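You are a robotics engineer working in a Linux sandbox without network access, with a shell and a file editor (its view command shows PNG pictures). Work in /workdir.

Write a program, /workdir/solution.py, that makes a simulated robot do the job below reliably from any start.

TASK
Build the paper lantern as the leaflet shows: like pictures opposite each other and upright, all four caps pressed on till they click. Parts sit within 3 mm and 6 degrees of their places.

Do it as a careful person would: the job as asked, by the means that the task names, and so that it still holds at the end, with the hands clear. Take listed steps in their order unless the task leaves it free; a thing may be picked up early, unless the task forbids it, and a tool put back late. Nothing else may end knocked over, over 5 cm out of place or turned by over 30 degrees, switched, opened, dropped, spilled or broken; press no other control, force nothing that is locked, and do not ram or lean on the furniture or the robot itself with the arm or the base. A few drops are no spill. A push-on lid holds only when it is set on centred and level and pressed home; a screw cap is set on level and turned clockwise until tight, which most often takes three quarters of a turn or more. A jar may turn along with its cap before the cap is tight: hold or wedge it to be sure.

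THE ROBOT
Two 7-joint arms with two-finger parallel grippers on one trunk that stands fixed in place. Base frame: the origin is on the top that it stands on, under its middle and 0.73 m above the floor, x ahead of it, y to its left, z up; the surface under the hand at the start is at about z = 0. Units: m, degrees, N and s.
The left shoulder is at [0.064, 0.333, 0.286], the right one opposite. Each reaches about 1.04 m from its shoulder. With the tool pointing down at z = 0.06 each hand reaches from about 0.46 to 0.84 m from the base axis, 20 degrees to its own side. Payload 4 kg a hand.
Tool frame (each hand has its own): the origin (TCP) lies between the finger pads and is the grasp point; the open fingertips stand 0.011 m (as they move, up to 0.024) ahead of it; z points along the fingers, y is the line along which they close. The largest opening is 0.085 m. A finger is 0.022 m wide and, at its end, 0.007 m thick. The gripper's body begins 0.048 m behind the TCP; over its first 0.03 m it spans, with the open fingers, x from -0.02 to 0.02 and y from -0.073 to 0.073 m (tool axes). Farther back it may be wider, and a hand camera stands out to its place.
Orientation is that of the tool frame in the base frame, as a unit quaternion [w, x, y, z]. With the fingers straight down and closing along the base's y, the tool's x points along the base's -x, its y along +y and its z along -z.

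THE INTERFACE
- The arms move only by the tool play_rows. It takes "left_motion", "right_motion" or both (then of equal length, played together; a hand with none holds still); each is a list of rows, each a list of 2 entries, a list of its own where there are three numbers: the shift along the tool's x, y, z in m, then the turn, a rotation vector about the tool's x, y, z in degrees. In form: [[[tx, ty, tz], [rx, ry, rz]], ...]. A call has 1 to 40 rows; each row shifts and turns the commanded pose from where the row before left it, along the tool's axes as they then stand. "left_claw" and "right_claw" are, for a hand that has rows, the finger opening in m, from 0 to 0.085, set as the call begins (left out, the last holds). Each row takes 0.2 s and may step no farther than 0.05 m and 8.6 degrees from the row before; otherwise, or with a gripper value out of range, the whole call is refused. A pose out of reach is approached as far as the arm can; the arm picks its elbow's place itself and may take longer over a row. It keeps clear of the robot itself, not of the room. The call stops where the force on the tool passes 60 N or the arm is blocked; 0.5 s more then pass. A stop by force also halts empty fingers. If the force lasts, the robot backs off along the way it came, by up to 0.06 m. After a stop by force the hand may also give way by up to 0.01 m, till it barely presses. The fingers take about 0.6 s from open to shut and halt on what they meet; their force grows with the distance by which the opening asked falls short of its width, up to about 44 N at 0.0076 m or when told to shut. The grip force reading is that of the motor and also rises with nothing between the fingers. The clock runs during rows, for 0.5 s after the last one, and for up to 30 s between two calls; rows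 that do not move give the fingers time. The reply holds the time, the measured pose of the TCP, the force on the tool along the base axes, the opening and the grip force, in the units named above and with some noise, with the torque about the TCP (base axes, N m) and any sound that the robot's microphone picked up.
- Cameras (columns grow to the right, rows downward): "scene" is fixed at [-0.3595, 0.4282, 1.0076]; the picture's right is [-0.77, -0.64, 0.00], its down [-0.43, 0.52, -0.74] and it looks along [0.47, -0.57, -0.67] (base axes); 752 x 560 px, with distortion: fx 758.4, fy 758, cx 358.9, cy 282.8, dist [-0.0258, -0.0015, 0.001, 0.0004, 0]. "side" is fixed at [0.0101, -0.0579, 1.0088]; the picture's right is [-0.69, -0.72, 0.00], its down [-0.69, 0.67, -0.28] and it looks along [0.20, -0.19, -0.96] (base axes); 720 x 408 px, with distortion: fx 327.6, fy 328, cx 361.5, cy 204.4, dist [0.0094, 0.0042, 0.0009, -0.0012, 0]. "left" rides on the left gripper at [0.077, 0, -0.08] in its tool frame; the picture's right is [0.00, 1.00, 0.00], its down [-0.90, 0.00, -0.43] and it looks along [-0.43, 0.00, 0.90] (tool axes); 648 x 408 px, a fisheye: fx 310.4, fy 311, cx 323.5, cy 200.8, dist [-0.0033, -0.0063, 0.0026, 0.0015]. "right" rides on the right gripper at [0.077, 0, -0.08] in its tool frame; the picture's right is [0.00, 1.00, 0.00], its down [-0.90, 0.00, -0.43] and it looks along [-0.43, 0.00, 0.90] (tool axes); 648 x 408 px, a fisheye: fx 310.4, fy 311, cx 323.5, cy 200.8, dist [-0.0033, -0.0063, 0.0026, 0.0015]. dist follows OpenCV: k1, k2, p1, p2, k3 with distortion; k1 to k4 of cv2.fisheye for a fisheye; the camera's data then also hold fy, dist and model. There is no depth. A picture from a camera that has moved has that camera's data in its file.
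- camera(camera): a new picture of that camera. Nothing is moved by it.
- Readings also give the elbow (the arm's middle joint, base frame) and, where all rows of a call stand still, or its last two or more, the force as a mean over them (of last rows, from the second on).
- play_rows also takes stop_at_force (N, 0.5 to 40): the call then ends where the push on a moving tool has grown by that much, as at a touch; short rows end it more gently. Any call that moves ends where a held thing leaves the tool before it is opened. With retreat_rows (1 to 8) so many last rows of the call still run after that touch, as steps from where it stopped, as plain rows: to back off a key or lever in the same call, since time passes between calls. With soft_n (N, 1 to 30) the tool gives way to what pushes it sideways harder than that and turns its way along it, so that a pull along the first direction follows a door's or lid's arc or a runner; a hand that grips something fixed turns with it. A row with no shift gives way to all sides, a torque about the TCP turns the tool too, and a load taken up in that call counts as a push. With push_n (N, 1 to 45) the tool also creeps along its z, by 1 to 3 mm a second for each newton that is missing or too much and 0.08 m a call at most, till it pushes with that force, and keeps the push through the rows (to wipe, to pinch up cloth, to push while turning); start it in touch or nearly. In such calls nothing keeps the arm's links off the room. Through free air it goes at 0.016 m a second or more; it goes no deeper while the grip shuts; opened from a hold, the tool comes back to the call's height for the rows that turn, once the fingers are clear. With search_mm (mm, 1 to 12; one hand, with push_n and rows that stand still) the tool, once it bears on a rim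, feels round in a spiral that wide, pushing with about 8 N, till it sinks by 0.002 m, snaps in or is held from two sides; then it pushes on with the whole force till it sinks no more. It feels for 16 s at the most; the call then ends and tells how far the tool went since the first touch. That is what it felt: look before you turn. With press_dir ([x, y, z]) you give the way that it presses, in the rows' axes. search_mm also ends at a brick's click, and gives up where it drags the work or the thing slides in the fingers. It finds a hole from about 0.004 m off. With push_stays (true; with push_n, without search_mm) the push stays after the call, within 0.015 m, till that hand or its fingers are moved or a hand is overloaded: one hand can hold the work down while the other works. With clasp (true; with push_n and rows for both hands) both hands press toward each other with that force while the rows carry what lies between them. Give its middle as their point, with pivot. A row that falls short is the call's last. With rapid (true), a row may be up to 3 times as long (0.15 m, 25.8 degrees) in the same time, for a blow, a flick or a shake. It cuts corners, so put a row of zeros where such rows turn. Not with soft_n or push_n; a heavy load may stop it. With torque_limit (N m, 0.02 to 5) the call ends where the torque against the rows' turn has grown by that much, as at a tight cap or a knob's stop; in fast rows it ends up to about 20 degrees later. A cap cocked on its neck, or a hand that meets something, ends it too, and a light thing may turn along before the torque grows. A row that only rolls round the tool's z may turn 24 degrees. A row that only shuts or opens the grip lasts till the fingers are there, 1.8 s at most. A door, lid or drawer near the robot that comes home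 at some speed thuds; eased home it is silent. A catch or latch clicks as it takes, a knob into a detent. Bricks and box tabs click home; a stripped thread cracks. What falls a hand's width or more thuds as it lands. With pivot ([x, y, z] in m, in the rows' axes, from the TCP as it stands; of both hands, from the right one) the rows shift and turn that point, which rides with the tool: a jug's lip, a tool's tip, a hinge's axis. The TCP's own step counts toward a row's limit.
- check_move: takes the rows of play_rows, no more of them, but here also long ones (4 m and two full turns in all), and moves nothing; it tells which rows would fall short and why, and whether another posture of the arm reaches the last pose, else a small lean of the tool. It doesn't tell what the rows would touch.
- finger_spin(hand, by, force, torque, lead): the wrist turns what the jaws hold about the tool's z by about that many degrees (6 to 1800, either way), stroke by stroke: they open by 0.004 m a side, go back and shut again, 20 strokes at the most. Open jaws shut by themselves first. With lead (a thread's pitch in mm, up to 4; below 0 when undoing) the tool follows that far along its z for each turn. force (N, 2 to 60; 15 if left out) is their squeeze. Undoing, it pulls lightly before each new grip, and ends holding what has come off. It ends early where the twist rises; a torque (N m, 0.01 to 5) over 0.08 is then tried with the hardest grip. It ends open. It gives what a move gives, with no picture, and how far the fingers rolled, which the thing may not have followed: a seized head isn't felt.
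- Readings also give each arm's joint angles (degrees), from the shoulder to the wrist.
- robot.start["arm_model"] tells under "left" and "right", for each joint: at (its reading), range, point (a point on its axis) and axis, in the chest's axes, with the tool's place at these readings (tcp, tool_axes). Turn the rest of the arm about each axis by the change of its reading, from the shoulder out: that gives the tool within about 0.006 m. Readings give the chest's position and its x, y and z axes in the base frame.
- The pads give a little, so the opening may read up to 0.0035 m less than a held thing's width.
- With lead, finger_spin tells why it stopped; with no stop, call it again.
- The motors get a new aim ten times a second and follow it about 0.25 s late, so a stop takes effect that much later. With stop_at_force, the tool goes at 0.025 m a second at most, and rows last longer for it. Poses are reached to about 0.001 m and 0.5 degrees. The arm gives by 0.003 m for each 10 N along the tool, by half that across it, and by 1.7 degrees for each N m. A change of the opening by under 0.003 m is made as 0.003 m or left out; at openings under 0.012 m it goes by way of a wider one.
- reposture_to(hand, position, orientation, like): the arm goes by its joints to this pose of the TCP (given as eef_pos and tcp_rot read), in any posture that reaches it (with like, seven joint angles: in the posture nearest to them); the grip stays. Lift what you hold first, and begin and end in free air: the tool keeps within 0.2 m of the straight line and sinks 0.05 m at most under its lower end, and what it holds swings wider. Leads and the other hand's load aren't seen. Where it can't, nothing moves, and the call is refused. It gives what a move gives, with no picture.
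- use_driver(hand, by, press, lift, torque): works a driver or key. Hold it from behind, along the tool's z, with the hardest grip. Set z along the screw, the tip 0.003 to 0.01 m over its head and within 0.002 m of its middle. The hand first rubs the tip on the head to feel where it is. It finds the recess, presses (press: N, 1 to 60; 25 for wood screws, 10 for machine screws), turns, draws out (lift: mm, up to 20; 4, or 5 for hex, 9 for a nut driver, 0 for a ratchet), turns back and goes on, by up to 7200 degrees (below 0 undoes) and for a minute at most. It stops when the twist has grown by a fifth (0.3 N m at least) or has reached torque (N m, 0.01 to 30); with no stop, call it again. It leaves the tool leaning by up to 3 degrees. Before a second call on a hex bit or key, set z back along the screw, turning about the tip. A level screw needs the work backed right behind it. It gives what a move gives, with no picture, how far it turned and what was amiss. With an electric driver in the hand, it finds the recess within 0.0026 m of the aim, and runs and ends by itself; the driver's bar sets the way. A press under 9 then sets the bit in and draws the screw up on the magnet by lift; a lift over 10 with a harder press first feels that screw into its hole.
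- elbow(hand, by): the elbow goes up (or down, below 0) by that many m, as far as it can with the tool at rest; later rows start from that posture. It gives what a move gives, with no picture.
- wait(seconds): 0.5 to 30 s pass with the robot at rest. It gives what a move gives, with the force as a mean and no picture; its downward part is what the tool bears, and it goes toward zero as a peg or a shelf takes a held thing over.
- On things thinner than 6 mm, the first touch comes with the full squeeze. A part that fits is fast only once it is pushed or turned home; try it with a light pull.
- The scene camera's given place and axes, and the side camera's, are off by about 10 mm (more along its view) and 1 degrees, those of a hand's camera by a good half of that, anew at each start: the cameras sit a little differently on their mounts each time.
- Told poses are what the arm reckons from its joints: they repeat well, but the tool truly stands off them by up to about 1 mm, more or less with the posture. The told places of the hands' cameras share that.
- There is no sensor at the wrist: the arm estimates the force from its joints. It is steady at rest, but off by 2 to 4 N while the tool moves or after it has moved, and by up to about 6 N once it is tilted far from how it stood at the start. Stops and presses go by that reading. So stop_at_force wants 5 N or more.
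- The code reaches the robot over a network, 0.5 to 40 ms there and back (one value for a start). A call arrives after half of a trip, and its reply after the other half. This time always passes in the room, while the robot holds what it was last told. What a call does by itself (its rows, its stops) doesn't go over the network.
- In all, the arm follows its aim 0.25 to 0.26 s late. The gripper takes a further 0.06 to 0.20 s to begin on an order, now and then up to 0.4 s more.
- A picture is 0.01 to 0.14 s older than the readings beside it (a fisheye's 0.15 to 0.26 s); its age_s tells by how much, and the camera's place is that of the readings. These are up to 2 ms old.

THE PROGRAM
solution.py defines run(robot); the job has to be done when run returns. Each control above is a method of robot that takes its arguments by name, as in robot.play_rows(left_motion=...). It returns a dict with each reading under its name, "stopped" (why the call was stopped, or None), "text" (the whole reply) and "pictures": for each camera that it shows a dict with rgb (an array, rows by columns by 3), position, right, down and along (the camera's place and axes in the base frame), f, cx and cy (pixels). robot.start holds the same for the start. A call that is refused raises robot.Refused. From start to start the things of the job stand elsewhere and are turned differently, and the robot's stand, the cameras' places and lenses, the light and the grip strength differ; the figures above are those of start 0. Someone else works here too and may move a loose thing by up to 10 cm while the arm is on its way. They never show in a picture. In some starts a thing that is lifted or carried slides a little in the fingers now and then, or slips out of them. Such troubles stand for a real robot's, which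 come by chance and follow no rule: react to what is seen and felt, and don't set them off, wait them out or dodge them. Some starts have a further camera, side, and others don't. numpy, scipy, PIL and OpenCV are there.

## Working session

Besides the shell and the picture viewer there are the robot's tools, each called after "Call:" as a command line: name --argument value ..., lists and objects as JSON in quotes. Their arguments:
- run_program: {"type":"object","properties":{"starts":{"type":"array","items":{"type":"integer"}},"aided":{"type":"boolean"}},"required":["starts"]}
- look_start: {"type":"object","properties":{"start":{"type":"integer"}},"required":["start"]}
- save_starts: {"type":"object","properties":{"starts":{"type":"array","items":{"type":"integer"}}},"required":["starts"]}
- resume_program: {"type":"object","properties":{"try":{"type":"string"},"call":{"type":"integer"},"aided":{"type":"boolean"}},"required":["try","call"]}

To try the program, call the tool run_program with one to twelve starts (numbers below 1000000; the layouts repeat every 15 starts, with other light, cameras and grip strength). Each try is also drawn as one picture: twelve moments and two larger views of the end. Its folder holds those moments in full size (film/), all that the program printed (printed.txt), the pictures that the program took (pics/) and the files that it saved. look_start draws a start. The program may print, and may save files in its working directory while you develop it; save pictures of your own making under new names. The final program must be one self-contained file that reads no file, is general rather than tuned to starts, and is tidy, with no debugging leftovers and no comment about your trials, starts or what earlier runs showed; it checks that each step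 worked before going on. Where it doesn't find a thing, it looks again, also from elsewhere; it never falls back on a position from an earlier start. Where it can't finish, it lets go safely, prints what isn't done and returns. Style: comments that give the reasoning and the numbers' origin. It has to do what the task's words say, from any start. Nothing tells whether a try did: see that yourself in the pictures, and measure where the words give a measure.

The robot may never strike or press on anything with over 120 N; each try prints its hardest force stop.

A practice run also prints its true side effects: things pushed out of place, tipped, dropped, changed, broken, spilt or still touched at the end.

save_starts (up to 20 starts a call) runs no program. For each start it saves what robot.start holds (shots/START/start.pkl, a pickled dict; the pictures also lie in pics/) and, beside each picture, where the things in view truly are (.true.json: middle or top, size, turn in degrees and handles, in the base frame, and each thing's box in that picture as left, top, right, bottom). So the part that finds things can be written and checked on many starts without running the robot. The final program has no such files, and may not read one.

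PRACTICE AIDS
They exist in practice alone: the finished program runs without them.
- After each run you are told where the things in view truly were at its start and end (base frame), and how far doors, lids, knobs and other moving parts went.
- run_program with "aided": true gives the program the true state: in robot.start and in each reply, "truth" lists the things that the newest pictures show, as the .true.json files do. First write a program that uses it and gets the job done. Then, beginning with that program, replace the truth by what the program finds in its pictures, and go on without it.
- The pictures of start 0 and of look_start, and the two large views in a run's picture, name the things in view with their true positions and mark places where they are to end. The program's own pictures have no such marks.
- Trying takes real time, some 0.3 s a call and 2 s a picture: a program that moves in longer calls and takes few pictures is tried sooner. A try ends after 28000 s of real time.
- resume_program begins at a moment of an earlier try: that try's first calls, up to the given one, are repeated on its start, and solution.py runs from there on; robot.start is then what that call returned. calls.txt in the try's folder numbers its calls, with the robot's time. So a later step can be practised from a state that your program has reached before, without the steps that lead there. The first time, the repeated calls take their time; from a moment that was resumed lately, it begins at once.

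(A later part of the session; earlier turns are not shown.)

```bash
cd /workdir && wc -l src/*.py dev/*.py && cat src/10_things.py src/20_arms.py
```

```text
   219 src/10_things.py
   222 src/20_arms.py
   354 src/30_vision.py
   136 src/40_plans.py
   227 src/50_hands.py
   185 src/60_cell.py
   181 src/70_job.py
    47 dev/cam0.py
    92 dev/common.py
    64 dev/exp_full_aided.py
    15 dev/feas.py
    26 dev/judge.py
    19 dev/layouts.py
   107 dev/lib0.py
    10 dev/mont.py
    17 dev/slides.py
    71 dev/trace.py
  1992 total
"""Builds the paper lantern: candle, four posts, toadstool panels, fir panels, crown, four caps.

The program keeps a model of the table: every thing is a few convex solids with a colour and a
pose. The hand cameras fill that model in, and correct it just before each grip and each fit.
Grips and paths are chosen by trying candidates against the model, every fit is made with a
guarded move, and every part is looked at again before the next one is fetched.

Units are m, degrees and N. A pose is a 4 x 4 matrix in the robot's base frame.
"""
import heapq
import itertools

import cv2
import numpy as np
from scipy.optimize import linear_sum_assignment
from scipy.spatial import ConvexHull
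from scipy.spatial.transform import Rotation


class Trouble(Exception):
    """A step did not work; the text says what was seen or felt."""


class OutOfReach(Trouble):
    """A move was not begun, as no path was found or the arm could not follow it."""


# ------------------------------------------------------------------------------------------ poses

def shift(x=0.0, y=0.0, z=0.0):
    pose = np.eye(4)
    pose[:3, 3] = x, y, z
    return pose


def turn(axis, degrees):
    """Rotation about 'x', 'y' or 'z'; an array of angles gives a stack of poses."""
    angle = np.radians(degrees)
    pose = np.tile(np.eye(4), np.shape(angle) + (1, 1))
    i, j = {'x': (1, 2), 'y': (2, 0), 'z': (0, 1)}[axis]
    pose[..., i, i] = pose[..., j, j] = np.cos(angle)
    pose[..., j, i] = np.sin(angle)
    pose[..., i, j] = -np.sin(angle)
    return pose


def nudge(step):
    """Pose from a shift and a rotation vector in radians."""
    pose = shift(*step[:3])
    pose[:3, :3] = Rotation.from_rotvec(step[3:6]).as_matrix()
    return pose


def step_between(start, end):
    """Shift and rotation vector (radians), in the axes of start, that lead to end."""
    pose = inverse(start) @ end
    return np.r_[pose[:3, 3], Rotation.from_matrix(pose[:3, :3]).as_rotvec()]


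def on_table(x, y, yaw=0.0, z=0.0):
    return shift(x, y, z) @ turn('z', yaw)


def inverse(pose):
    return np.linalg.inv(pose)


def carry(pose, points):
    """Points of a frame, expressed in that frame's parent."""
    return np.asarray(points) @ np.swapaxes(pose[..., :3, :3], -1, -2) + pose[..., None, :3, 3]


def place_of(pose):
    return pose[..., :3, 3]


def yaw_of(pose):
    return np.degrees(np.arctan2(pose[..., 1, 0], pose[..., 0, 0]))


def lean_of(tool):
    """Degrees between the fingers and straight down."""
    return np.degrees(np.arccos(np.clip(-tool[..., 2, 2], -1, 1)))


def apart(first, second):
    """Distance and angle between two poses."""
    step = step_between(first, second)
    return length(step[:3]), np.degrees(length(step[3:]))


def wrap(degrees, period=360.0):
    return (degrees + period / 2) % period - period / 2


def length(vectors):
    return np.linalg.norm(vectors, axis=-1)


def unit(vectors):
    return vectors / (length(vectors)[..., None] + 1e-12)


DOWN = np.diag([-1.0, 1.0, -1.0, 1.0])      # fingers down, closing along y
QUARTERS = (0, 90, 180, 270)


# ----------------------------------------------------------------------------------------- things

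class Solid:
    """A convex piece of a thing: corners and faces for the cameras, a bounding box for paths."""

    def __init__(self, points, colour, frame=np.eye(4), round_=False, mark=False):
        low, high = points.min(0), points.max(0)
        self.frame, self.half = frame @ shift(*(low + high) / 2), (high - low) / 2
        self.points = carry(frame, points)
        self.faces = np.unique(ConvexHull(self.points).equations.round(7), axis=0)
        self.colour, self.round = colour, round_
        self.mark = mark        # a mark is the mouth of a hole: seen, but in nobody's way


def block(size, at, colour, frame=np.eye(4), mark=False):
    """A box that stands on the point at."""
    corners = np.array(list(itertools.product((-0.5, 0.5), (-0.5, 0.5), (0, 1)))) * size
    return Solid(corners, colour, frame @ shift(*at), mark=mark)


def lathe(profile, at, colour, mark=False):
    """A round solid from (radius, height) pairs."""
    angles = np.radians(np.arange(0, 360, 15))
    rings = [np.c_[r * np.cos(angles), r * np.sin(angles), np.full(len(angles), z)] for r, z in profile]
    return Solid(np.vstack(rings), colour, shift(*at), round_=True, mark=mark)


# The kit's sizes were measured in close pictures and by touch. A thing's origin is the middle of
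# its foot, z is up as it stands in the lantern.
CORNER = 0.058          # sockets, posts, panels and crown holes lie this far from the middle
BASE_TOP = 0.026
TENON = 0.014           # a post's square foot, which sinks into the socket
SHOULDER = 0.145        # of a post, over its foot; the pin stands on it
PIN = 0.024
PANEL_HEIGHT = 0.130
CROWN_THICK = 0.012
CAP_HEIGHT = 0.022
RECESS = 0.010          # the candle sinks this far into the base
CROWN_SEAT = BASE_TOP - TENON + SHOULDER
CORNERS = [(x * CORNER, y * CORNER) for x, y in ((-1, -1), (1, -1), (1, 1), (-1, 1))]
FILM = 0.0002           # thickness given to a mark

SHAPES = {
    'base': [block((0.156, 0.156, BASE_TOP), (0, 0, 0), 'brown')]
    + [block((0.0124, 0.0124, FILM), (x, y, BASE_TOP), 'hole', mark=True) for x, y in CORNERS],
    'candle': [lathe([(0.020, 0), (0.020, 0.050)], (0, 0, 0), 'white'),
               lathe([(0.003, 0), (0.005, 0.008), (0.001, 0.022)], (0, 0, 0.050), 'flame')],
    'post': [block((0.020, 0.020, SHOULDER - TENON), (0, 0, TENON), 'wood'),
             block((0.012, 0.012, TENON), (0, 0, 0), 'wood'),
             lathe([(0.004, 0), (0.004, 0.019), (0.002, PIN)], (0, 0, SHOULDER), 'wood')],
    'panel': [block((0.104, 0.0054, PANEL_HEIGHT), (0, 0, 0), 'wood')],
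    'crown': [block((0.152, 0.030, CROWN_THICK), (0, 0.061, 0), 'brown', turn('z', a)) for a in QUARTERS]
    + [lathe([(0.00475, 0), (0.00475, FILM)], (x, y, CROWN_THICK), 'hole', mark=True) for x, y in CORNERS],
    'cap': [lathe([(0.011, 0), (0.011, 0.013), (0.0095, 0.0175), (0.006, 0.0207), (0.001, CAP_HEIGHT)],
                  (0, 0, 0), 'brown')],
    'post rack': [block((0.200, 0.052, 0.024), (0, 0, 0), 'orange')],
    'panel rack': [block((0.132, 0.180, 0.028), (0, 0, 0), 'orange')],
    'paper box': [block((0.215, 0.155, 0.025), (0, 0, 0), 'white')],
    'leaflet': [block((0.420, 0.004, 0.300), (0, 0, 0), 'white', shift(0, -0.0945, 0.004) @ turn('x', -30)),
                block((0.420, 0.193, 0.004), (0, 0, 0), 'white')]
    + [block((0.004, 0.100, 0.170), (x, 0.040, 0), 'white') for x in (-0.13, 0.13)],
}

# What each rack holds, where, and how deep.
RACKS = {
    'post rack': ('post', [shift(x, 0, 0.010) for x in (-0.075, -0.025, 0.025, 0.075)], TENON),
    'panel rack': ('panel', [shift(0, y, 0.006) for y in (-0.0675, -0.0225, 0.0225, 0.0675)], 0.022),
}


class Seat:
    """A place for a part: in the lantern, in a rack or, with no host, on the table."""

    def __init__(self, host, local, entry):
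        self.host, self.local = host, local
        self.entry = entry      # how far the part slides down into it

    @property
    def pose(self):
        return self.local if self.host is None else self.host.pose @ self.local


class Thing:
    def __init__(self, kind, pose, seat=None):
        self.kind, self.pose, self.seat, self.solids = kind, pose, seat, SHAPES[kind]
        self.radius = max(length(solid.points).max() for solid in self.solids)
        self.picture = None     # of a panel: 'toadstool' or 'fir'

    @property
    def host(self):
        return self.seat and self.seat.host

    @property
    def place(self):
        return place_of(self.pose)

    @property
    def middle(self):
        points = carry(self.pose, np.vstack([solid.points for solid in self.solids]))
        return (points.min(0) + points.max(0)) / 2

    def skin(self, spacing=0.016):
        """Points on the edges of its solids' boxes, in its own frame, to test a path with."""
        points = []
        for solid in self.solids:
            if not solid.mark:
                axes = [np.linspace(-h, h, int(np.ceil(2 * h / spacing)) + 1) for h in solid.half]
                grid = np.array(list(itertools.product(*axes)))
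                points.append(carry(solid.frame, grid[np.isclose(np.abs(grid), solid.half).sum(1) >= 2]))
        return np.vstack(points)


# ------------------------------------------------------------------------------ arms and free room

def fingertips(opening):
    """How far the fingertips stand ahead of the TCP: they swing on links 57 mm long."""
    return np.sqrt(0.05715 ** 2 - (opening / 2 - 0.0049) ** 2) - 0.032


def hand_balls(opening):
    """The hand and wrist as balls (x, y, z, radius) in the tool frame, drawn round their outline."""
    tip, gap, balls = fingertips(opening), opening / 2, []
    for side in (-1, 1):
        balls += [(x, side * (gap + 0.004), tip - 0.004, 0.004) for x in (-0.008, 0, 0.008)]
        balls += [(x, side * (gap + 0.007), tip - back, 0.007)
                  for x in (-0.005, 0.005) for back in (0.013, 0.024, 0.035)]
        balls += [(x, side * (gap + out), tip - 0.05, 0.011) for x in (-0.007, 0.007) for out in (0.009, 0.022)]
        balls += [(0, side * (0.039 + 0.55 * gap), tip - 0.072, 0.016),
                  (0, side * (0.052 + 0.2 * gap), -0.075, 0.016)]
    balls += [(0, y, z, 0.021) for y in (-0.022, 0, 0.022) for z in (-0.069, -0.092)]       # palm
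    balls += [(0, 0, z, 0.043) for z in (-0.128, -0.165, -0.2, -0.24, -0.28)]               # body and wrist
    balls += [(0.083, 0, -0.1, 0.022), (0.055, 0, -0.118, 0.012)]                           # camera
    balls += [(-0.043, 0, -0.104, 0.025)]                                                   # box opposite
    balls += [(0.058, y, -0.157, 0.022) for y in (-0.03, 0, 0.03)]                          # wrist module
    return np.array(balls)


def held_balls(thing, grip):
    """A held thing as balls of no size in the tool frame; grip is the tool's pose in the thing's."""
    points = carry(inverse(grip), thing.skin())
    return np.c_[points, np.zeros(len(points))]


def gap_to_rod(points, start, end, radius):
    """Distance of points (..., n, 3) from a rod with round ends (..., 3)."""
    start, along = start[..., None, :], (end - start)[..., None, :]
    share = np.clip(((points - start) * along).sum(-1) / (along ** 2).sum(-1), 0, 1)
    return length(points - start - share[..., None] * along) - radius


def gaps_to(things, points, radii, far=0.04):
    """Distance of balls from the table and the things; exact up to far."""
    flat, radii = points.reshape(-1, 3), np.broadcast_to(radii, points.shape[:-1]).ravel()
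    gaps = flat[:, 2] - radii
    low = np.flatnonzero(gaps < 0.3 + far)
    for thing in things:
        near = low[length(flat[low] - thing.place) < thing.radius + radii[low] + far]
        for solid in thing.solids if len(near) else ():
            if not solid.mark:
                local = np.abs(carry(inverse(thing.pose @ solid.frame), flat[near]))
                if solid.round:
                    local[:, 0], local[:, 1] = np.hypot(local[:, 0], local[:, 1]), -1
                out = local - solid.half
                gap = length(np.maximum(out, 0)) + np.minimum(out.max(1), 0) - radii[near]
                gaps[near] = np.minimum(gaps[near], gap)
    return gaps.reshape(points.shape[:-1])


class Arm:
    """Shoulder, elbow and wrist of one arm. Angles count about +z and +y of the upright arm."""

    THICK = 0.055       # radius that takes in the links and their joint housings

    def __init__(self, model, chest):
        points, axes = np.array(model['point']) + chest, np.array(model['axis'])
        self.shoulder = np.array([points[0, 0], points[0, 1], points[1, 2]])
        self.foot = self.shoulder * (1, 1, 0)
        links = np.diff([self.foot, points[1], points[3], points[5], np.array(model['tcp']) + chest], axis=0)
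        self.upper, self.fore, self.hand = length(links[1:])
        self.signs = np.ones(7)
        self.signs[::2] = np.sign((axes[::2] * links).sum(1))
        self.low, self.high = np.array(model['range']).T

    def chain(self, q):
        """Elbow, wrist and tool pose for rows of joint angles."""
        q = np.asarray(q, float).T
        elbow = shift(*self.shoulder) @ turn('z', q[0]) @ turn('y', q[1]) @ turn('z', q[2]) @ shift(z=self.upper)
        wrist = elbow @ turn('y', q[3]) @ turn('z', q[4]) @ shift(z=self.fore)
        tool = wrist @ turn('y', q[5]) @ turn('z', q[6] + 180) @ shift(z=self.hand)
        return place_of(elbow), place_of(wrist), tool

    def solve(self, tool):
        """Joint angles with the elbow straight up; out of reach, the elbow comes out stretched."""
        x, y, z = np.moveaxis(place_of(tool) - self.hand * tool[..., :3, 2] - self.shoulder, -1, 0)
        span = x * x + y * y + z * z - self.upper ** 2 - self.fore ** 2
        bend = np.arccos(np.clip(span / (2 * self.upper * self.fore), -1, 1))
        lean = (np.arctan2(np.hypot(x, y), z)
                - np.arctan2(self.fore * np.sin(bend), self.upper + self.fore * np.cos(bend)))
        swing = np.arctan2(y, x)
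        m = turn('y', -np.degrees(lean + bend)) @ turn('z', -np.degrees(swing)) @ tool @ turn('z', 180)
        return np.degrees(np.stack([swing, lean, 0 * lean, bend, np.arctan2(m[..., 1, 2], m[..., 0, 2]),
                                    np.arccos(np.clip(m[..., 2, 2], -1, 1)),
                                    np.arctan2(m[..., 2, 1], -m[..., 2, 0])], -1))

    def slack(self, q):
        """Degrees left to the nearest limit, after a reserve for the arm's own choice of elbow.

        A stretched elbow or wrist counts as a limit too: rows do not get through there.
        """
        low = np.maximum(self.low + (10, 5, 0, 0, 0, 0, 12), (-180, -180, -180, 15, -100, 15, -180))
        high = np.minimum(self.high - (10, 5, 0, 3, 0, 3, 12), (180, 180, 180, 180, 100, 180, 180))
        return np.minimum(q - low, high - q).min(-1)

    def balls(self, q, tool_balls):
        """Centres (..., n, 3) and radii of hand, wrist, forearm and upper arm, in that order."""
        elbow, wrist, tool = self.chain(q)
        links = [wrist + (elbow - wrist) * t for t in np.linspace(0, 1, 6)]
        links += [elbow + (self.shoulder - elbow) * t for t in np.linspace(0, 1, 9)[1:-1]]
        return (np.concatenate([carry(tool, tool_balls[:, :3]), np.stack(links, -2)], -2),
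                np.r_[tool_balls[:, 3], np.full(len(links), self.THICK)])


class Room:
    """What one arm has to keep clear of: the table, the things on it, the mast and both arms."""

    MAST = [(np.array([0, 0, 0.0]), np.array([0, 0, 0.05]), 0.055),           # clamp between the arms
            (np.array([0, 0, 0.08]), np.array([-0.22, 0, 1.0]), 0.03)]        # the mast leans back
    ROBOT_GAP = 0.01        # the arm's own guard wants more room than its outline takes

    def __init__(self, arm, things, other_arm, other_q):
        self.arm, self.things = arm, things
        elbow, wrist, tool = other_arm.chain(other_q)
        self.rods = self.MAST + [(other_arm.foot, other_arm.shoulder, Arm.THICK),
                                 (other_arm.shoulder, elbow, Arm.THICK), (elbow, wrist, Arm.THICK),
                                 (wrist, place_of(tool) - 0.05 * tool[:3, 2], 0.09)]

    def clearance(self, q, tool_balls):
        """Least distance of the arm from anything, for rows of joint angles.

        Parts far from the fingertips are known less well, so they are taken up to 8 mm larger.
        """
        arm, n = self.arm, len(tool_balls)
        points, radii = arm.balls(q.reshape(-1, 7), tool_balls)
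        radii = radii + np.clip(0.25 * (radii - 0.008), 0, 0.008)
        gap = gaps_to(self.things, points, radii).min(-1)
        for start, end, radius in self.rods:
            gap = np.minimum(gap, (gap_to_rod(points, start, end, radius + self.ROBOT_GAP) - radii).min(-1))
        own = gap_to_rod(points[:, :n], arm.foot, arm.shoulder, 0.048)
        own = np.minimum(own, gap_to_rod(points[:, :n], arm.shoulder, points[:, n + 5], Arm.THICK))
        return np.minimum(gap, (own - radii[:n]).min(-1)).reshape(q.shape[:-1])

    def allows(self, poses, tool_balls, margin):
        """For a stack of tool poses: whether each is within reach and clear by margin."""
        q = self.arm.solve(poses)
        good = self.arm.slack(q) > 0
        if good.any():
            good[good] = self.clearance(q[good], tool_balls) > margin
        return good

    def route(self, start, end, tool_balls, margin=0.015):
        """A free path between two sets of joint angles, as legs of tool poses, or None.

        Legs are straight in joint space, which keeps them within the limits and bends them round
        the arm's own foot. Where an end lies closer to something than margin, the margin grows
        from there along the way.
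        """
        arm, ends = self.arm, np.array([start, end])
        at_ends = np.minimum(self.clearance(ends, tool_balls), margin) - 0.001
        end_places = place_of(arm.chain(ends)[2])

        def free(q):
            away = length(place_of(arm.chain(q)[2])[:, None] - end_places) + 0.002 * np.abs(q[:, 6:] - ends[:, 6])
            return self.clearance(q, tool_balls) > np.minimum(margin, (at_ends + 0.15 * away).min(1))

        for stops in itertools.chain(self.detours(start, end), self.rambles(start, end, free)):
            legs = [self.leg(a, b) for a, b in zip(stops, stops[1:])]
            q = np.vstack(legs)
            if free(q[::4]).all() and free(q).all():
                return [arm.chain(leg)[2] for leg in legs]
        return None

    def detours(self, start, end):
        """Plain paths as lists of stops: straight first, then lifted and bent outward more and more."""
        arm = self.arm

        def moved(q, height, out=0):
            tool = arm.chain(q)[2]
            outward = unit((place_of(tool) - arm.shoulder) * (1, 1, 0))
            via = arm.solve(shift(*(outward * out + (0, 0, max(0, height - tool[2, 3])))) @ tool)
            via[6] = q[6] + wrap(via[6] - q[6])
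            return via

        yield start, end
        for height in np.arange(min(arm.chain(q)[2][2, 3] for q in (start, end)), 0.56, 0.035):
            first, last = moved(start, height), moved(end, height)
            choices = [[first], [last], [first, last]]
            for out in (0, 0.08, -0.08, 0.16, -0.16):
                half = moved((start + end) / 2, height, out)
                choices += [[half], [first, half, last]]
            yield from ([start, *vias, end] for vias in choices if all(arm.slack(via) > 0 for via in vias))

    def rambles(self, start, end, free):
        """A path for tight places: trees grow from both ends toward chance postures until they meet."""
        chance, weights = np.random.default_rng(0), np.array([1, 1, 0, 1, 0.5, 0.5, 0.2])
        trees = [[[start]], [[end]]]            # each branch lists its stops from the root on

        def grow(tree, aim):
            branch = min(tree, key=lambda stops: length((stops[-1] - aim) * weights))
            leg = self.leg(branch[-1], aim)
            reached = np.argmin(np.r_[free(leg[1:]), False])
            tree += [branch + [leg[n]] for n in {reached // 2, reached} if n]
            return branch + [leg[reached]], reached == len(leg) - 1

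        for count in range(400):
            aim = start + (end - start) * chance.uniform() + chance.normal(0, 1, 7) * (20, 0, 0, 0, 10, 0, 25)
            aim[1], aim[3] = chance.uniform(-25, 55), 144 - abs(chance.normal(0, 40))
            aim[5] = 180 - aim[1] - aim[3] + chance.normal(10, 25)      # fingers roughly down
            if self.arm.slack(aim) > 0:
                one = grow(trees[count % 2], aim)[0]
                other, met = grow(trees[1 - count % 2], one[-1])
                if met:
                    stops, short = (one + other[::-1] if count % 2 == 0 else other + one[::-1]), [0]
                    while short[-1] < len(stops) - 1:
                        short.append(next((n for n in range(len(stops) - 1, short[-1], -1)
                                           if free(self.leg(stops[short[-1]], stops[n])).all()), short[-1] + 1))
                    yield [stops[n] for n in short]

    def leg(self, start, end):
        """Joint angles from start to end, about 15 mm or 5 degrees of the tool apart."""
        tool = self.arm.chain(np.linspace(start, end, 5))[2]
        count = max(length(np.diff(place_of(tool), axis=0)).sum() / 0.015, np.abs(end - start).max() / 5)
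        return np.linspace(start, end, int(count) + 2)
```

```bash
cd /workdir && cat src/30_vision.py src/40_plans.py
```

```text
# ----------------------------------------------------------------------------------------- seeing

# Every picture sets its own exposure and white balance, so colours are taken relative to the blue
# table in the same picture, as logarithms: lightness, warmth (red over blue) and greenness.
# Each range is (starts, full, full, ends) and was read off pictures under many lights.
ANY = (-99, -98, 98, 99)
COLOURS = {
    'table': ((-1.6, -1.2, 0.3, 0.5), (-0.45, -0.3, 0.18, 0.32), (-0.12, -0.07, 0.07, 0.12)),
    'brown': ((-99, -98, -0.45, -0.25), (0.3, 0.48, 0.92, 1.06), (-0.25, -0.18, 0.0, 0.04)),
    'hole': ((-99, -98, -1.35, -1.0), ANY, ANY),
    'orange': ((-1.8, -1.4, 0.05, 0.25), (0.88, 1.04, 1.6, 1.9), (-0.16, -0.1, 0.03, 0.08)),
    'wood': ((-1.2, -0.7, 98, 99), (0.3, 0.45, 1.1, 1.3), (-0.045, -0.01, 0.16, 0.22)),
    'white': ((-0.35, 0.05, 98, 99), (0.18, 0.3, 0.62, 0.74), (-0.12, -0.07, 0.08, 0.13)),
    'toadstool': ((-2.5, -2.0, 0.1, 0.4), (0.9, 1.15, 98, 99), (-99, -98, -0.25, -0.13)),
    'flame': ((-1.5, -1.0, 98, 99), (0.7, 1.0, 98, 99), ANY),
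    'fir': ((-2.8, -2.3, -0.1, 0.2), (-0.4, -0.2, 0.7, 0.9), (0.12, 0.22, 98, 99)),
}
COARSE = 4          # masks are worked out on every fourth pixel


def sample(image, pixels):
    """Values of an image at fractional pixels (rows, columns, 2). Masks are kept in bytes and read 0 to 1."""
    values = cv2.remap(image, pixels.astype(np.float32), None, cv2.INTER_LINEAR, borderMode=cv2.BORDER_CONSTANT)
    return values / np.float32(255) if image.dtype == np.uint8 else values


class View:
    """One picture of a hand's fisheye camera.

    told is where the arm reckons the camera to be; the hand's mount error comes on top of that.
    robot_balls are the parts of the robot that may stand in the picture.
    """

    def __init__(self, picture, hand, robot_balls):
        self.hand, self.robot_balls, self.rgb = hand, robot_balls, picture['rgb']
        self.told = shift(*picture['position'])
        self.told[:3, :3] = Rotation.from_matrix(
            np.array([picture['right'], picture['down'], picture['along']]).T).as_matrix()
        self.focus = np.array([picture['f'], picture['fy']])
        self.centre = np.array([picture['cx'], picture['cy']])
        self.bend = np.r_[np.array(picture['dist'])[::-1], 1]
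        rows, columns = self.rgb.shape[:2]
        self.grid = np.stack(np.meshgrid(np.arange(0, columns, COARSE), np.arange(0, rows, COARSE)), -1) + 1.5
        self.clear = self.not_robot()
        smooth = cv2.GaussianBlur(self.rgb.astype(np.float32), (0, 0), 0.7) + 4      # 4 tames the grain in the dark
        blue = np.where(self.clear > 127, smooth[..., 2] - smooth[..., 0], 0)
        table = blue > max(0.6 * np.percentile(blue, 98), 6)
        self.useful = table.mean() > 0.015
        self.image = smooth / (np.median(smooth[table], 0) if self.useful else np.float32((110, 136, 154)))
        self.masks = {}

    @property
    def pose(self):
        return self.told @ self.hand.mount

    @property
    def eye(self):
        return place_of(self.pose)

    def pixels(self, points):
        local = (points - self.eye) @ self.pose[:3, :3]
        side = np.hypot(local[..., 0], local[..., 1]) + 1e-12
        angle = np.minimum(np.arctan2(side, local[..., 2]), 1.5)
        return local[..., :2] * (angle * np.polyval(self.bend, angle ** 2) / side)[..., None] * self.focus + self.centre

    def rays(self, pixels):
        flat = (pixels - self.centre) / self.focus
        angle = bent = length(flat)
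        for _ in range(4):
            angle = bent / np.polyval(self.bend, angle ** 2)
        local = np.concatenate([unit(flat) * np.sin(angle)[..., None], np.cos(angle)[..., None]], -1)
        return local @ self.pose[:3, :3].T

    def enlarge(self, coarse):
        return cv2.resize(np.uint8(coarse * 255), None, fx=COARSE, fy=COARSE)[:len(self.rgb), :self.rgb.shape[1]]

    def not_robot(self):
        """Mask of where the picture shows the room: not the robot, and not the black rim round the lens."""
        toward = self.robot_balls[:, :3] - self.eye
        reach = (toward ** 2).sum(1) - (self.robot_balls[:, 3] + self.hand.doubt) ** 2
        hidden = (np.float32(self.rays(self.grid)) @ np.float32(toward[reach > 0]).T > np.sqrt(reach[reach > 0])).any(-1)
        return self.enlarge(~hidden & (length(self.grid - self.centre) < 0.97 * self.centre[0]))

    def colour(self, name):
        """Mask of the pixels that have a colour."""
        if name not in self.masks:
            red, green, blue = np.moveaxis(np.log(self.image), -1, 0)
            features = (red + green + blue) / 3, red - blue, green - (red + blue) / 2
            mask = np.prod([np.interp(f, span, (0, 1, 1, 0)) for f, span in zip(features, COLOURS[name])], 0)
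            if name == 'brown':         # its shaded sides are too dark to show much hue
                mask = np.maximum(mask, np.interp(features[0], (-1.6, -1.2), (1, 0))
                                  * np.interp(features[1], (0.2, 0.35), (0, 1)))
            self.masks[name] = np.uint8(mask * 255)
        return self.masks[name]

    def unexplained(self, things):
        """Mask of where the picture shows neither the robot nor one of these things."""
        known = cast(self.eye, self.rays(self.grid).reshape(-1, 3), things)[1] >= 0
        return np.minimum(self.clear, self.enlarge(~known.reshape(self.grid.shape[:2])))

    def sees(self, points, things):
        """Whether points on the surface of these things are in sight."""
        toward = points - self.eye
        free = cast(self.eye, unit(toward), things)[0] > length(toward) - 0.002
        return free & (sample(self.clear, self.pixels(points)[None])[0] > 0.9)


def pieces_of(things):
    return [(thing, solid) for thing in things for solid in thing.solids]


def cast(eye, rays, things):
    """For each ray: how far off the first solid is, and its number in pieces_of (-1 for none)."""
    depth, first = np.full(len(rays), np.inf), np.full(len(rays), -1)
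    for number, (thing, solid) in enumerate(pieces_of(things)):
        toward = place_of(thing.pose @ solid.frame) - eye
        reach = toward @ toward - solid.half @ solid.half
        near = np.flatnonzero(rays @ toward > (np.sqrt(reach) if reach > 0 else -np.inf))
        if len(near):
            normals = solid.faces[:, :3] @ thing.pose[:3, :3].T
            outside = normals @ (eye - thing.place) + solid.faces[:, 3]
            closing = rays[near] @ normals.T
            crossing = -outside / np.where(closing == 0, 1e-12, closing)
            enters = np.where(closing < 0, crossing, -np.inf).max(1)
            leaves = np.where(closing >= 0, crossing, np.inf).min(1)
            hit = (0 < enters) & (enters < np.minimum(leaves, depth[near]))
            depth[near[hit]], first[near[hit]] = enters[hit], number
    return depth, first


def outline(view, group, things, spacing=3.0):
    """Points on the outlines of a group of things where the picture should change colour.

    Gives the points, the outward normals in the picture and the colours within and without.
    """
    pieces, eye = pieces_of(things), view.eye
    points, normals, numbers = [], [], []
    for number, (thing, solid) in enumerate(pieces):
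        if thing not in group or solid.colour == 'flame':
            continue
        corners = carry(thing.pose, solid.points)
        ahead = unit(unit(corners - eye).mean(0))
        depth = (corners - eye) @ ahead
        if depth.min() < 0.005:
            continue
        across = unit(np.cross(ahead, view.pose[:3, 0]))
        flat = (corners - eye) @ np.array([np.cross(across, ahead), across]).T / depth[:, None]
        ring = corners[ConvexHull(flat, qhull_options='QJ').vertices]
        sides = np.roll(ring, -1, 0) - ring
        marks = np.r_[0, np.cumsum(length(view.pixels(ring + sides) - view.pixels(ring)) + 1e-9)]
        at = np.interp(np.arange(spacing / 2, marks[-1], spacing), marks, np.arange(len(marks)))
        side = at.astype(int)
        along = ring[side] + sides[side] * (at - side)[:, None]
        tangent = unit(view.pixels(along + 1e-4 * unit(sides[side])) - view.pixels(along))
        points.append(along)
        normals.append(np.c_[tangent[:, 1], -tangent[:, 0]])
        numbers.append(np.full(len(along), number))
    if not points:
        return np.zeros((0, 3)), np.zeros((0, 2)), np.zeros((2, 0), str)
    points, normals, numbers = np.vstack(points), np.vstack(normals), np.concatenate(numbers)
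    probes = view.pixels(points) + normals * np.array([-0.7, 1.0, 3.0])[:, None, None]
    depth, first = (a.reshape(3, -1) for a in cast(eye, view.rays(probes).reshape(-1, 3), things))
    colours = np.array([solid.colour for _, solid in pieces] + ['table'])
    distance = length(points - eye)
    shown = (first[0] == numbers) & (depth[1:] > distance - 0.004).all(0) & (sample(view.clear, probes) > 0.9).all(0)
    shown &= (colours[first[1:]] != colours[numbers]).all(0)
    return points[shown], normals[shown], colours[np.array([numbers, first[2]])[:, shown]]


def edges(view, points, normals, colours, reach):
    """Across each outline point: offsets in pixels, and how much each looks like the edge.

    An edge is a peak of the colour gradient at which the colour within gives way to the one without.
    """
    steps = np.arange(-reach - 3, reach + 3.1, 0.5)
    lines = view.pixels(points)[:, None] + steps[:, None] * normals[:, None]
    profile, (own, other) = sample(view.image, lines), np.zeros((2,) + lines.shape[:2])
    for masks, names in zip((own, other), colours):
        for name in np.unique(names):
            masks[names == name] = sample(view.colour(name), lines[names == name])
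    slope = length(np.roll(profile, -1, 1) - np.roll(profile, 1, 1))
    before, after = np.roll(slope, 1, 1), np.roll(slope, -1, 1)
    peak = (slope > before) & (slope >= after)
    offsets = steps + 0.25 * (before - after) / np.where(peak, before + after - 2 * slope, -1)

    def within(mask):
        return np.maximum(np.roll(mask, 3, 1), np.roll(mask, 5, 1))

    change = within(own - other) - np.minimum(np.roll(own - other, -3, 1), np.roll(own - other, -5, 1))
    strength = peak * np.clip(change, 0, 1) * (0.35 + 0.65 * within(own)) * slope / (slope + 0.05)
    return offsets[:, 6:-6], (strength * (sample(view.clear, lines) > 0.9))[:, 6:-6]


def filling(views, group, things):
    """Of the pixels in which a group of things should show, the share that has their colours."""
    pieces, right, total = pieces_of(things), 0.0, 1e-9
    for view in views:
        pixels = view.grid.reshape(-1, 2)
        rays = view.rays(pixels)
        near = np.flatnonzero(cast(view.eye, rays, group)[1] >= 0)
        first = cast(view.eye, rays[near], things)[1]
        for number in np.unique(first):
            thing, solid = pieces[number]
            if thing in group and not solid.mark:
                at = pixels[near[first == number]][None]
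                names = ('wood', 'white', 'toadstool', 'fir') if thing.kind == 'panel' else (solid.colour, 'hole')
                clear = sample(view.clear, at)
                right += (clear * np.max([sample(view.colour(name), at) for name in names], 0)).sum()
                total += clear.sum()
    return right / total


def sensitivity(view, points, normals, frame):
    """Pixels that each point moves along its normal per shift and turn (radians) of a frame."""
    here = view.pixels(points)
    push = np.stack([((view.pixels(points + 1e-5 * axis) - here) * normals).sum(1) / 1e-5
                     for axis in frame[:3, :3].T], 1)
    return np.c_[push, np.cross(carry(inverse(frame), points), push)]


# How far things may be off, along and about the axes of a frame.
FLAT = (0.01, 0.01, 0, 0, 0, 6)         # on the table
MOUNT = (0.006, 0.006, 0.01, 1, 1, 1)   # a hand's camera, by the robot's description
BLUR = 0.5      # pixels by which an edge may seem to lie too far out or in
WORTH = 0.5     # of one outline point, against an error of one pixel: neighbours share their errors


class Guess:
    """Things that move together and may be off by spread; the frame's axes are the table's unless given.

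    A fit leaves here how many points of their outline are in sight, and the share that met an edge.
    """

    def __init__(self, things, spread=FLAT, frame=None):
        self.things, self.spread = things, spread
        self.local = inverse(things[0].pose) @ (shift(*things[0].middle) if frame is None else frame)
        self.points, self.share = 0, 0.0

    @property
    def frame(self):
        return self.things[0].pose @ self.local


def fit(views, guesses, things, reach=8, hands=()):
    """Moves the guessed things until their outlines lie on the edges in the pictures.

    Edges are sought within reach pixels. The mounts of the cameras of hands are fitted too, and so
    is the width that blur adds to each outline, which would else pass for nearness.
    Gives the first guess back.
    """
    spreads = np.array([guess.spread for guess in guesses] + [MOUNT] * len(hands), float)
    spreads = np.c_[spreads[:, :3], np.radians(spreads[:, 3:]), np.full(len(spreads), BLUR)]
    total = np.zeros(spreads.shape)
    for reach in (reach, max(3, reach // 2), 3):
        found = []
        for view, (number, guess) in itertools.product(views, enumerate(guesses)):
            points, normals, colours = outline(view, guess.things, things)
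            if len(points):
                moves = np.zeros((len(points),) + spreads.shape)
                moves[:, number, :6], moves[:, number, 6] = sensitivity(view, points, normals, guess.frame), 1
                if view.hand in hands:
                    moves[:, len(guesses) + hands.index(view.hand), :6] = -sensitivity(view, points, normals, view.pose)
                found.append(((moves * spreads).reshape(len(points), -1), *edges(view, points, normals, colours, reach),
                              np.full(len(points), number)))
        if not found:
            return guesses[0]
        moves, offsets, strength, numbers = (np.concatenate(column) for column in zip(*found))
        step, each = np.zeros(spreads.size), np.arange(len(moves))
        for width in np.repeat(np.geomspace(reach / 1.5, 0.7, 6), 2):
            weights = strength / (1 + ((offsets - (moves @ step)[:, None]) / width) ** 2) ** 2
            best = weights.argmax(1)
            weight = weights[each, best] * WORTH
            step = np.linalg.solve(moves.T @ (moves * weight[:, None]) + np.eye(len(step)),
                                   moves.T @ (weight * offsets[each, best]) - total.ravel())
        total[:, :6] += step.reshape(spreads.shape)[:, :6]
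        changes = step.reshape(spreads.shape) * spreads
        for guess, change in zip(guesses, changes):
            move = guess.frame @ nudge(change) @ inverse(guess.frame)
            for thing in guess.things:
                thing.pose = move @ thing.pose
        for hand, change in zip(hands, changes[len(guesses):]):
            hand.mount = hand.mount @ nudge(change)
    met = ((strength > 0.2) & (np.abs(offsets - (moves @ step)[:, None]) < 1.3)).any(1)
    for number, guess in enumerate(guesses):
        guess.points = (numbers == number).sum()
        guess.share = met[numbers == number].sum() / max(1, guess.points)
    return guesses[0]


class Map:
    """Pictures laid onto level planes, to search for things whose place is not known."""

    def __init__(self, views, known, middle, radius, cell=0.004):
        self.views, self.cell, self.layers = [view for view in views if view.useful], cell, {}
        self.open = [view.unexplained(known) for view in self.views]
        steps = np.arange(-radius, radius + cell / 2, cell)
        self.places = np.stack(np.meshgrid(middle[0] + steps, middle[1] + steps), -1)

    def layer(self, colour, height):
        """Share of the views that show this colour at each cell; near views count more."""
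        if (colour, height) not in self.layers:
            points = np.dstack([self.places, np.full(self.places.shape[:2], height)])
            seen, total = (0.02 if colour == 'table' else 0.0), 0.025        # hidden cells are most likely table
            for view, mask in zip(self.views, self.open):
                pixels = view.pixels(points)
                weight = sample(mask, pixels) * (0.4 / length(points - view.eye)) ** 3
                seen, total = seen + weight * sample(view.colour(colour), pixels), total + weight
            self.layers[colour, height] = (np.zeros(points.shape[:2]) + seen / total).astype(np.float32)
        return self.layers[colour, height]

    def candidates(self, group, period, count):
        """Best poses for a group of things that is modelled at the origin, with their scores.

        A cut through a solid has the solid's colour from every side, so cuts at a few heights
        make the pattern; a band of table round it tells a thing from a part of a larger one.
        """
        pieces = [(thing, solid) for thing, solid in pieces_of(group) if solid.colour != 'flame' and not solid.mark]
        corners = [carry(thing.pose, solid.points) for thing, solid in pieces]
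        size = int(length(np.vstack(corners)[:, :2]).max() / self.cell) + 8
        fine = np.stack(np.meshgrid(*[(np.arange(-3 * size - 1, 3 * size + 2)) * self.cell / 3] * 2), -1)
        cuts, footprint = {}, 0
        for colour in {solid.colour for _, solid in pieces}:
            heights = np.concatenate([c[:, 2] for c, (_, solid) in zip(corners, pieces) if solid.colour == colour])
            for share in (0.3, 0.8) if np.ptp(heights) > 0.04 else (0.7,):
                height = round(heights.min() + share * np.ptp(heights), 3)
                points = np.dstack([fine, np.full(fine.shape[:2], height)])
                cuts[colour, height] = np.any(
                    [(carry(inverse(thing.pose), points) @ solid.faces[:, :3].T + solid.faces[:, 3] < 0).all(-1)
                     for thing, solid in pieces if solid.colour == colour], 0)
        footprint = np.zeros(fine.shape[:2], np.uint8)
        for c in corners:
            if c[:, 2].min() < 0.005:
                cv2.fillConvexPoly(footprint, cv2.convexHull(np.int32(c[:, :2] * 3 / self.cell + 3 * size + 1.5)), 1)
        away = cv2.distanceTransform(1 - footprint, cv2.DIST_L2, 5) / 3
        cuts['table', 0.0] = (away > 1.5) & (away < 5)
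        yaws = np.arange(0, period, np.degrees(1.5 / size)) if period else [0]
        best, best_yaw = np.zeros(self.places.shape[:2]), np.zeros(self.places.shape[:2])
        for yaw in yaws:
            spin, score = cv2.getRotationMatrix2D((3 * size + 1,) * 2, -yaw, 1), 1
            for key, cut in cuts.items():
                pattern = cv2.resize(cv2.warpAffine(np.float32(cut), spin, cut.shape), (2 * size + 1,) * 2,
                                     interpolation=cv2.INTER_AREA)
                match = cv2.matchTemplate(np.pad(self.layer(*key), size), pattern / pattern.sum(), cv2.TM_CCORR)
                score = score * np.maximum(match, 0) ** (2 if key[0] == 'table' else 1)
            best_yaw[score > best] = yaw
            best = np.maximum(best, score)
        found = []
        for _ in range(count):
            at = np.unravel_index(best.argmax(), best.shape)
            found.append((on_table(*self.places[at], best_yaw[at]), best[at] ** (1 / len(cuts))))
            best[length(self.places - self.places[at]) < max(0.018, 0.3 * size * self.cell)] = 0
        return found


# -------------------------------------------------------------------------------- choosing a grip

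class Handling:
    """How one kind of part is held and put in."""

    def __init__(self, width, spots, yaws, standoff, push, twins):
        self.width = width          # between the pads
        self.spots = spots          # where the middle of the pads' last 22 mm may lie, best first
        self.yaws = yaws            # directions in which the fingers may close on it
        self.standoff = standoff    # the hand looks from so far behind the grip, clear of the part
        self.push = push            # the force that tells that it goes no farther into its seat
        self.twins = [turn('z', yaw) for yaw in twins]      # turns that leave it the same
        self.opening = width + 0.022


ROUND = range(0, 360, 30)
HANDLING = {
    'candle': Handling(0.040, [shift(z=0.034)], ROUND, 0.075, 8, ROUND),
    'post': Handling(0.020, [shift(z=0.123)], QUARTERS, 0.080, 12, [0]),
    'panel': Handling(0.005, [shift(x, 0, 0.110) for x in (0, -0.015, 0.015)], (0, 180), 0.075, 12, (0, 180)),
    'crown': Handling(0.030, [turn('z', a) @ shift(x, 0.061, 0.006) for x in (0, -0.012, 0.012) for a in QUARTERS],
                      (0, 180), 0.075, 12, QUARTERS),
    'cap': Handling(0.022, [shift(z=0.008)], ROUND, 0.055, 8, ROUND),
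}
HOVER = 0.015       # a part waits so far over the mouth of its seat, and is lifted so far over what held it


def grips(thing):
    """Tool poses in the thing's frame that grip it as it lies, and how awkward each is.

    The hand may lean about the line that the fingers close along; that keeps the pads flat on the
    part and brings places near the arm's foot or far from it within reach.
    """
    handling, found, costs = HANDLING[thing.kind], [], []
    pad = fingertips(handling.width) - 0.011
    corners = [(x, y, pad + 0.011) for x in (-0.011, 0.011) for y in (-handling.width / 2, handling.width / 2)]
    for spot, yaw, lean in itertools.product(handling.spots, handling.yaws, range(-180, 180, 15)):
        tool = thing.pose @ spot @ turn('z', yaw) @ DOWN @ turn('y', lean) @ shift(z=-pad)
        rise = max(0, 0.002 - carry(tool, corners)[:, 2].min())         # fingertips stay off the table
        if tool[2, 2] < -0.2 and abs(tool[2, 1]) < 0.75 and rise < 0.0125:
            found.append(inverse(thing.pose) @ shift(z=rise) @ tool)
            costs.append(lean_of(tool) + 600 * abs((inverse(spot) @ shift())[0, 3]))
    return np.array(found).reshape(-1, 4, 4), np.array(costs)


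def way_in(tool, handling, rise):
    """The straight moves at a grip or a release: backed off, there, and risen with the part."""
    return np.stack([tool @ shift(z=-handling.standoff), tool @ shift(z=-handling.standoff / 2), tool,
                     shift(z=rise / 2) @ tool, shift(z=rise) @ tool], -3)


def lift_height(thing):
    """How far a thing has to go straight up to come free of what it stands in."""
    return HOVER + (0.01 if thing.seat is None else thing.seat.entry)


class Move:
    """One way to bring a thing to a seat: grip is the tool's pose in the thing's frame, twin the
    turn by which the thing ends up in its seat."""

    def __init__(self, hand, thing, grip, seat, twin, cost):
        self.hand, self.thing, self.grip, self.seat, self.twin, self.cost = hand, thing, grip, seat, twin, cost

    @property
    def goal(self):
        return self.seat.pose @ self.twin

    def path(self, room):
        """The free path of the tool from over the thing to over its seat, or None."""
        ends = [shift(z=lift_height(self.thing)) @ self.thing.pose, shift(z=self.seat.entry + HOVER) @ self.goal]
        balls = np.vstack([hand_balls(HANDLING[self.thing.kind].width), held_balls(self.thing, self.grip)])
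        return room.route(*room.arm.solve(np.array(ends) @ self.grip), balls)


def usable_grips(room, thing):
    """The grips that one arm can take, their costs and their joint angles. room must not hold the thing."""
    handling = HANDLING[thing.kind]
    balls = hand_balls(handling.opening)
    held, costs = grips(thing)
    picks = way_in(thing.pose @ held, handling, lift_height(thing))
    itself = gaps_to([thing], carry(picks[:, :3], balls[:, :3]), balls[:, 3]).min((1, 2)) > 0.001
    good = itself & room.allows(picks, balls, 0.001).all(1)
    return held[good], costs[good], room.arm.solve(picks[good])


def moves_to(hand, room, thing, usable, seat):
    """The moves by which one hand may bring a thing to a seat, best first.

    Both ends are tested here, the path between them is not.
    """
    handling, arm = HANDLING[thing.kind], room.arm
    held, costs, picks = usable
    tools = (seat.pose @ np.array(handling.twins))[:, None] @ held
    ends = way_in(tools, handling, seat.entry + HOVER)
    q = arm.solve(ends)
    slack = np.minimum(arm.slack(q).min(-1), arm.slack(picks).min(-1))
    travel = np.abs(q[..., -1, :] - picks[:, -1]) @ (0.03, 0, 0, 0, 0.05, 0, 0.04)
    costs = costs + lean_of(tools) + travel + 1.5 * np.maximum(0, 12 - slack)
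    order = [np.unravel_index(i, costs.shape) for i in np.argsort(costs, axis=None) if slack.flat[i] > 0]
    balls = hand_balls(handling.width + 0.014)
    for first in range(0, len(order), 20):
        batch = order[first:first + 20]
        for at, clear in zip(batch, room.allows(np.array([ends[at] for at in batch]), balls, 0.001).all(1)):
            if clear:
                yield Move(hand, thing, held[at[1]], seat, handling.twins[at[0]], costs[at])


def best_move(hands, things, seats, barred=lambda move: False, patience=12):
    """The move to make next, when any of the things may go to any of the seats; or None.

    All things are paired with seats at once, so that the last ones are still within one arm's
    reach. The hardest pair goes first, while there is most room round the seats.
    """
    offers = {}
    for row, thing in enumerate(things):
        rooms = [hand.room([thing], planning=True) for hand in hands]
        usable = [usable_grips(room, thing) for room in rooms]
        for column, seat in enumerate(seats):
            moves = [moves_to(hand, room, thing, held, seat) for hand, room, held in zip(hands, rooms, usable)]
            offers[row, column] = itertools.filterfalse(barred, heapq.merge(*moves, key=lambda move: move.cost))
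    best = {pair: next(moves, None) for pair, moves in offers.items()}
    for _ in range(patience):
        costs = np.full((len(things), len(seats)), 1000.0)
        for pair, move in best.items():
            costs[pair] = move.cost if move else costs[pair]
        pairs = [pair for pair in zip(*linear_sum_assignment(costs ** 2)) if best[pair]]
        if not pairs:
            break
        pair = max(pairs, key=lambda pair: costs[pair])
        move = best[pair]
        if move.path(move.hand.room([move.thing], planning=True)) is not None:
            return move
        best[pair] = next(offers[pair], None)
    return None
```

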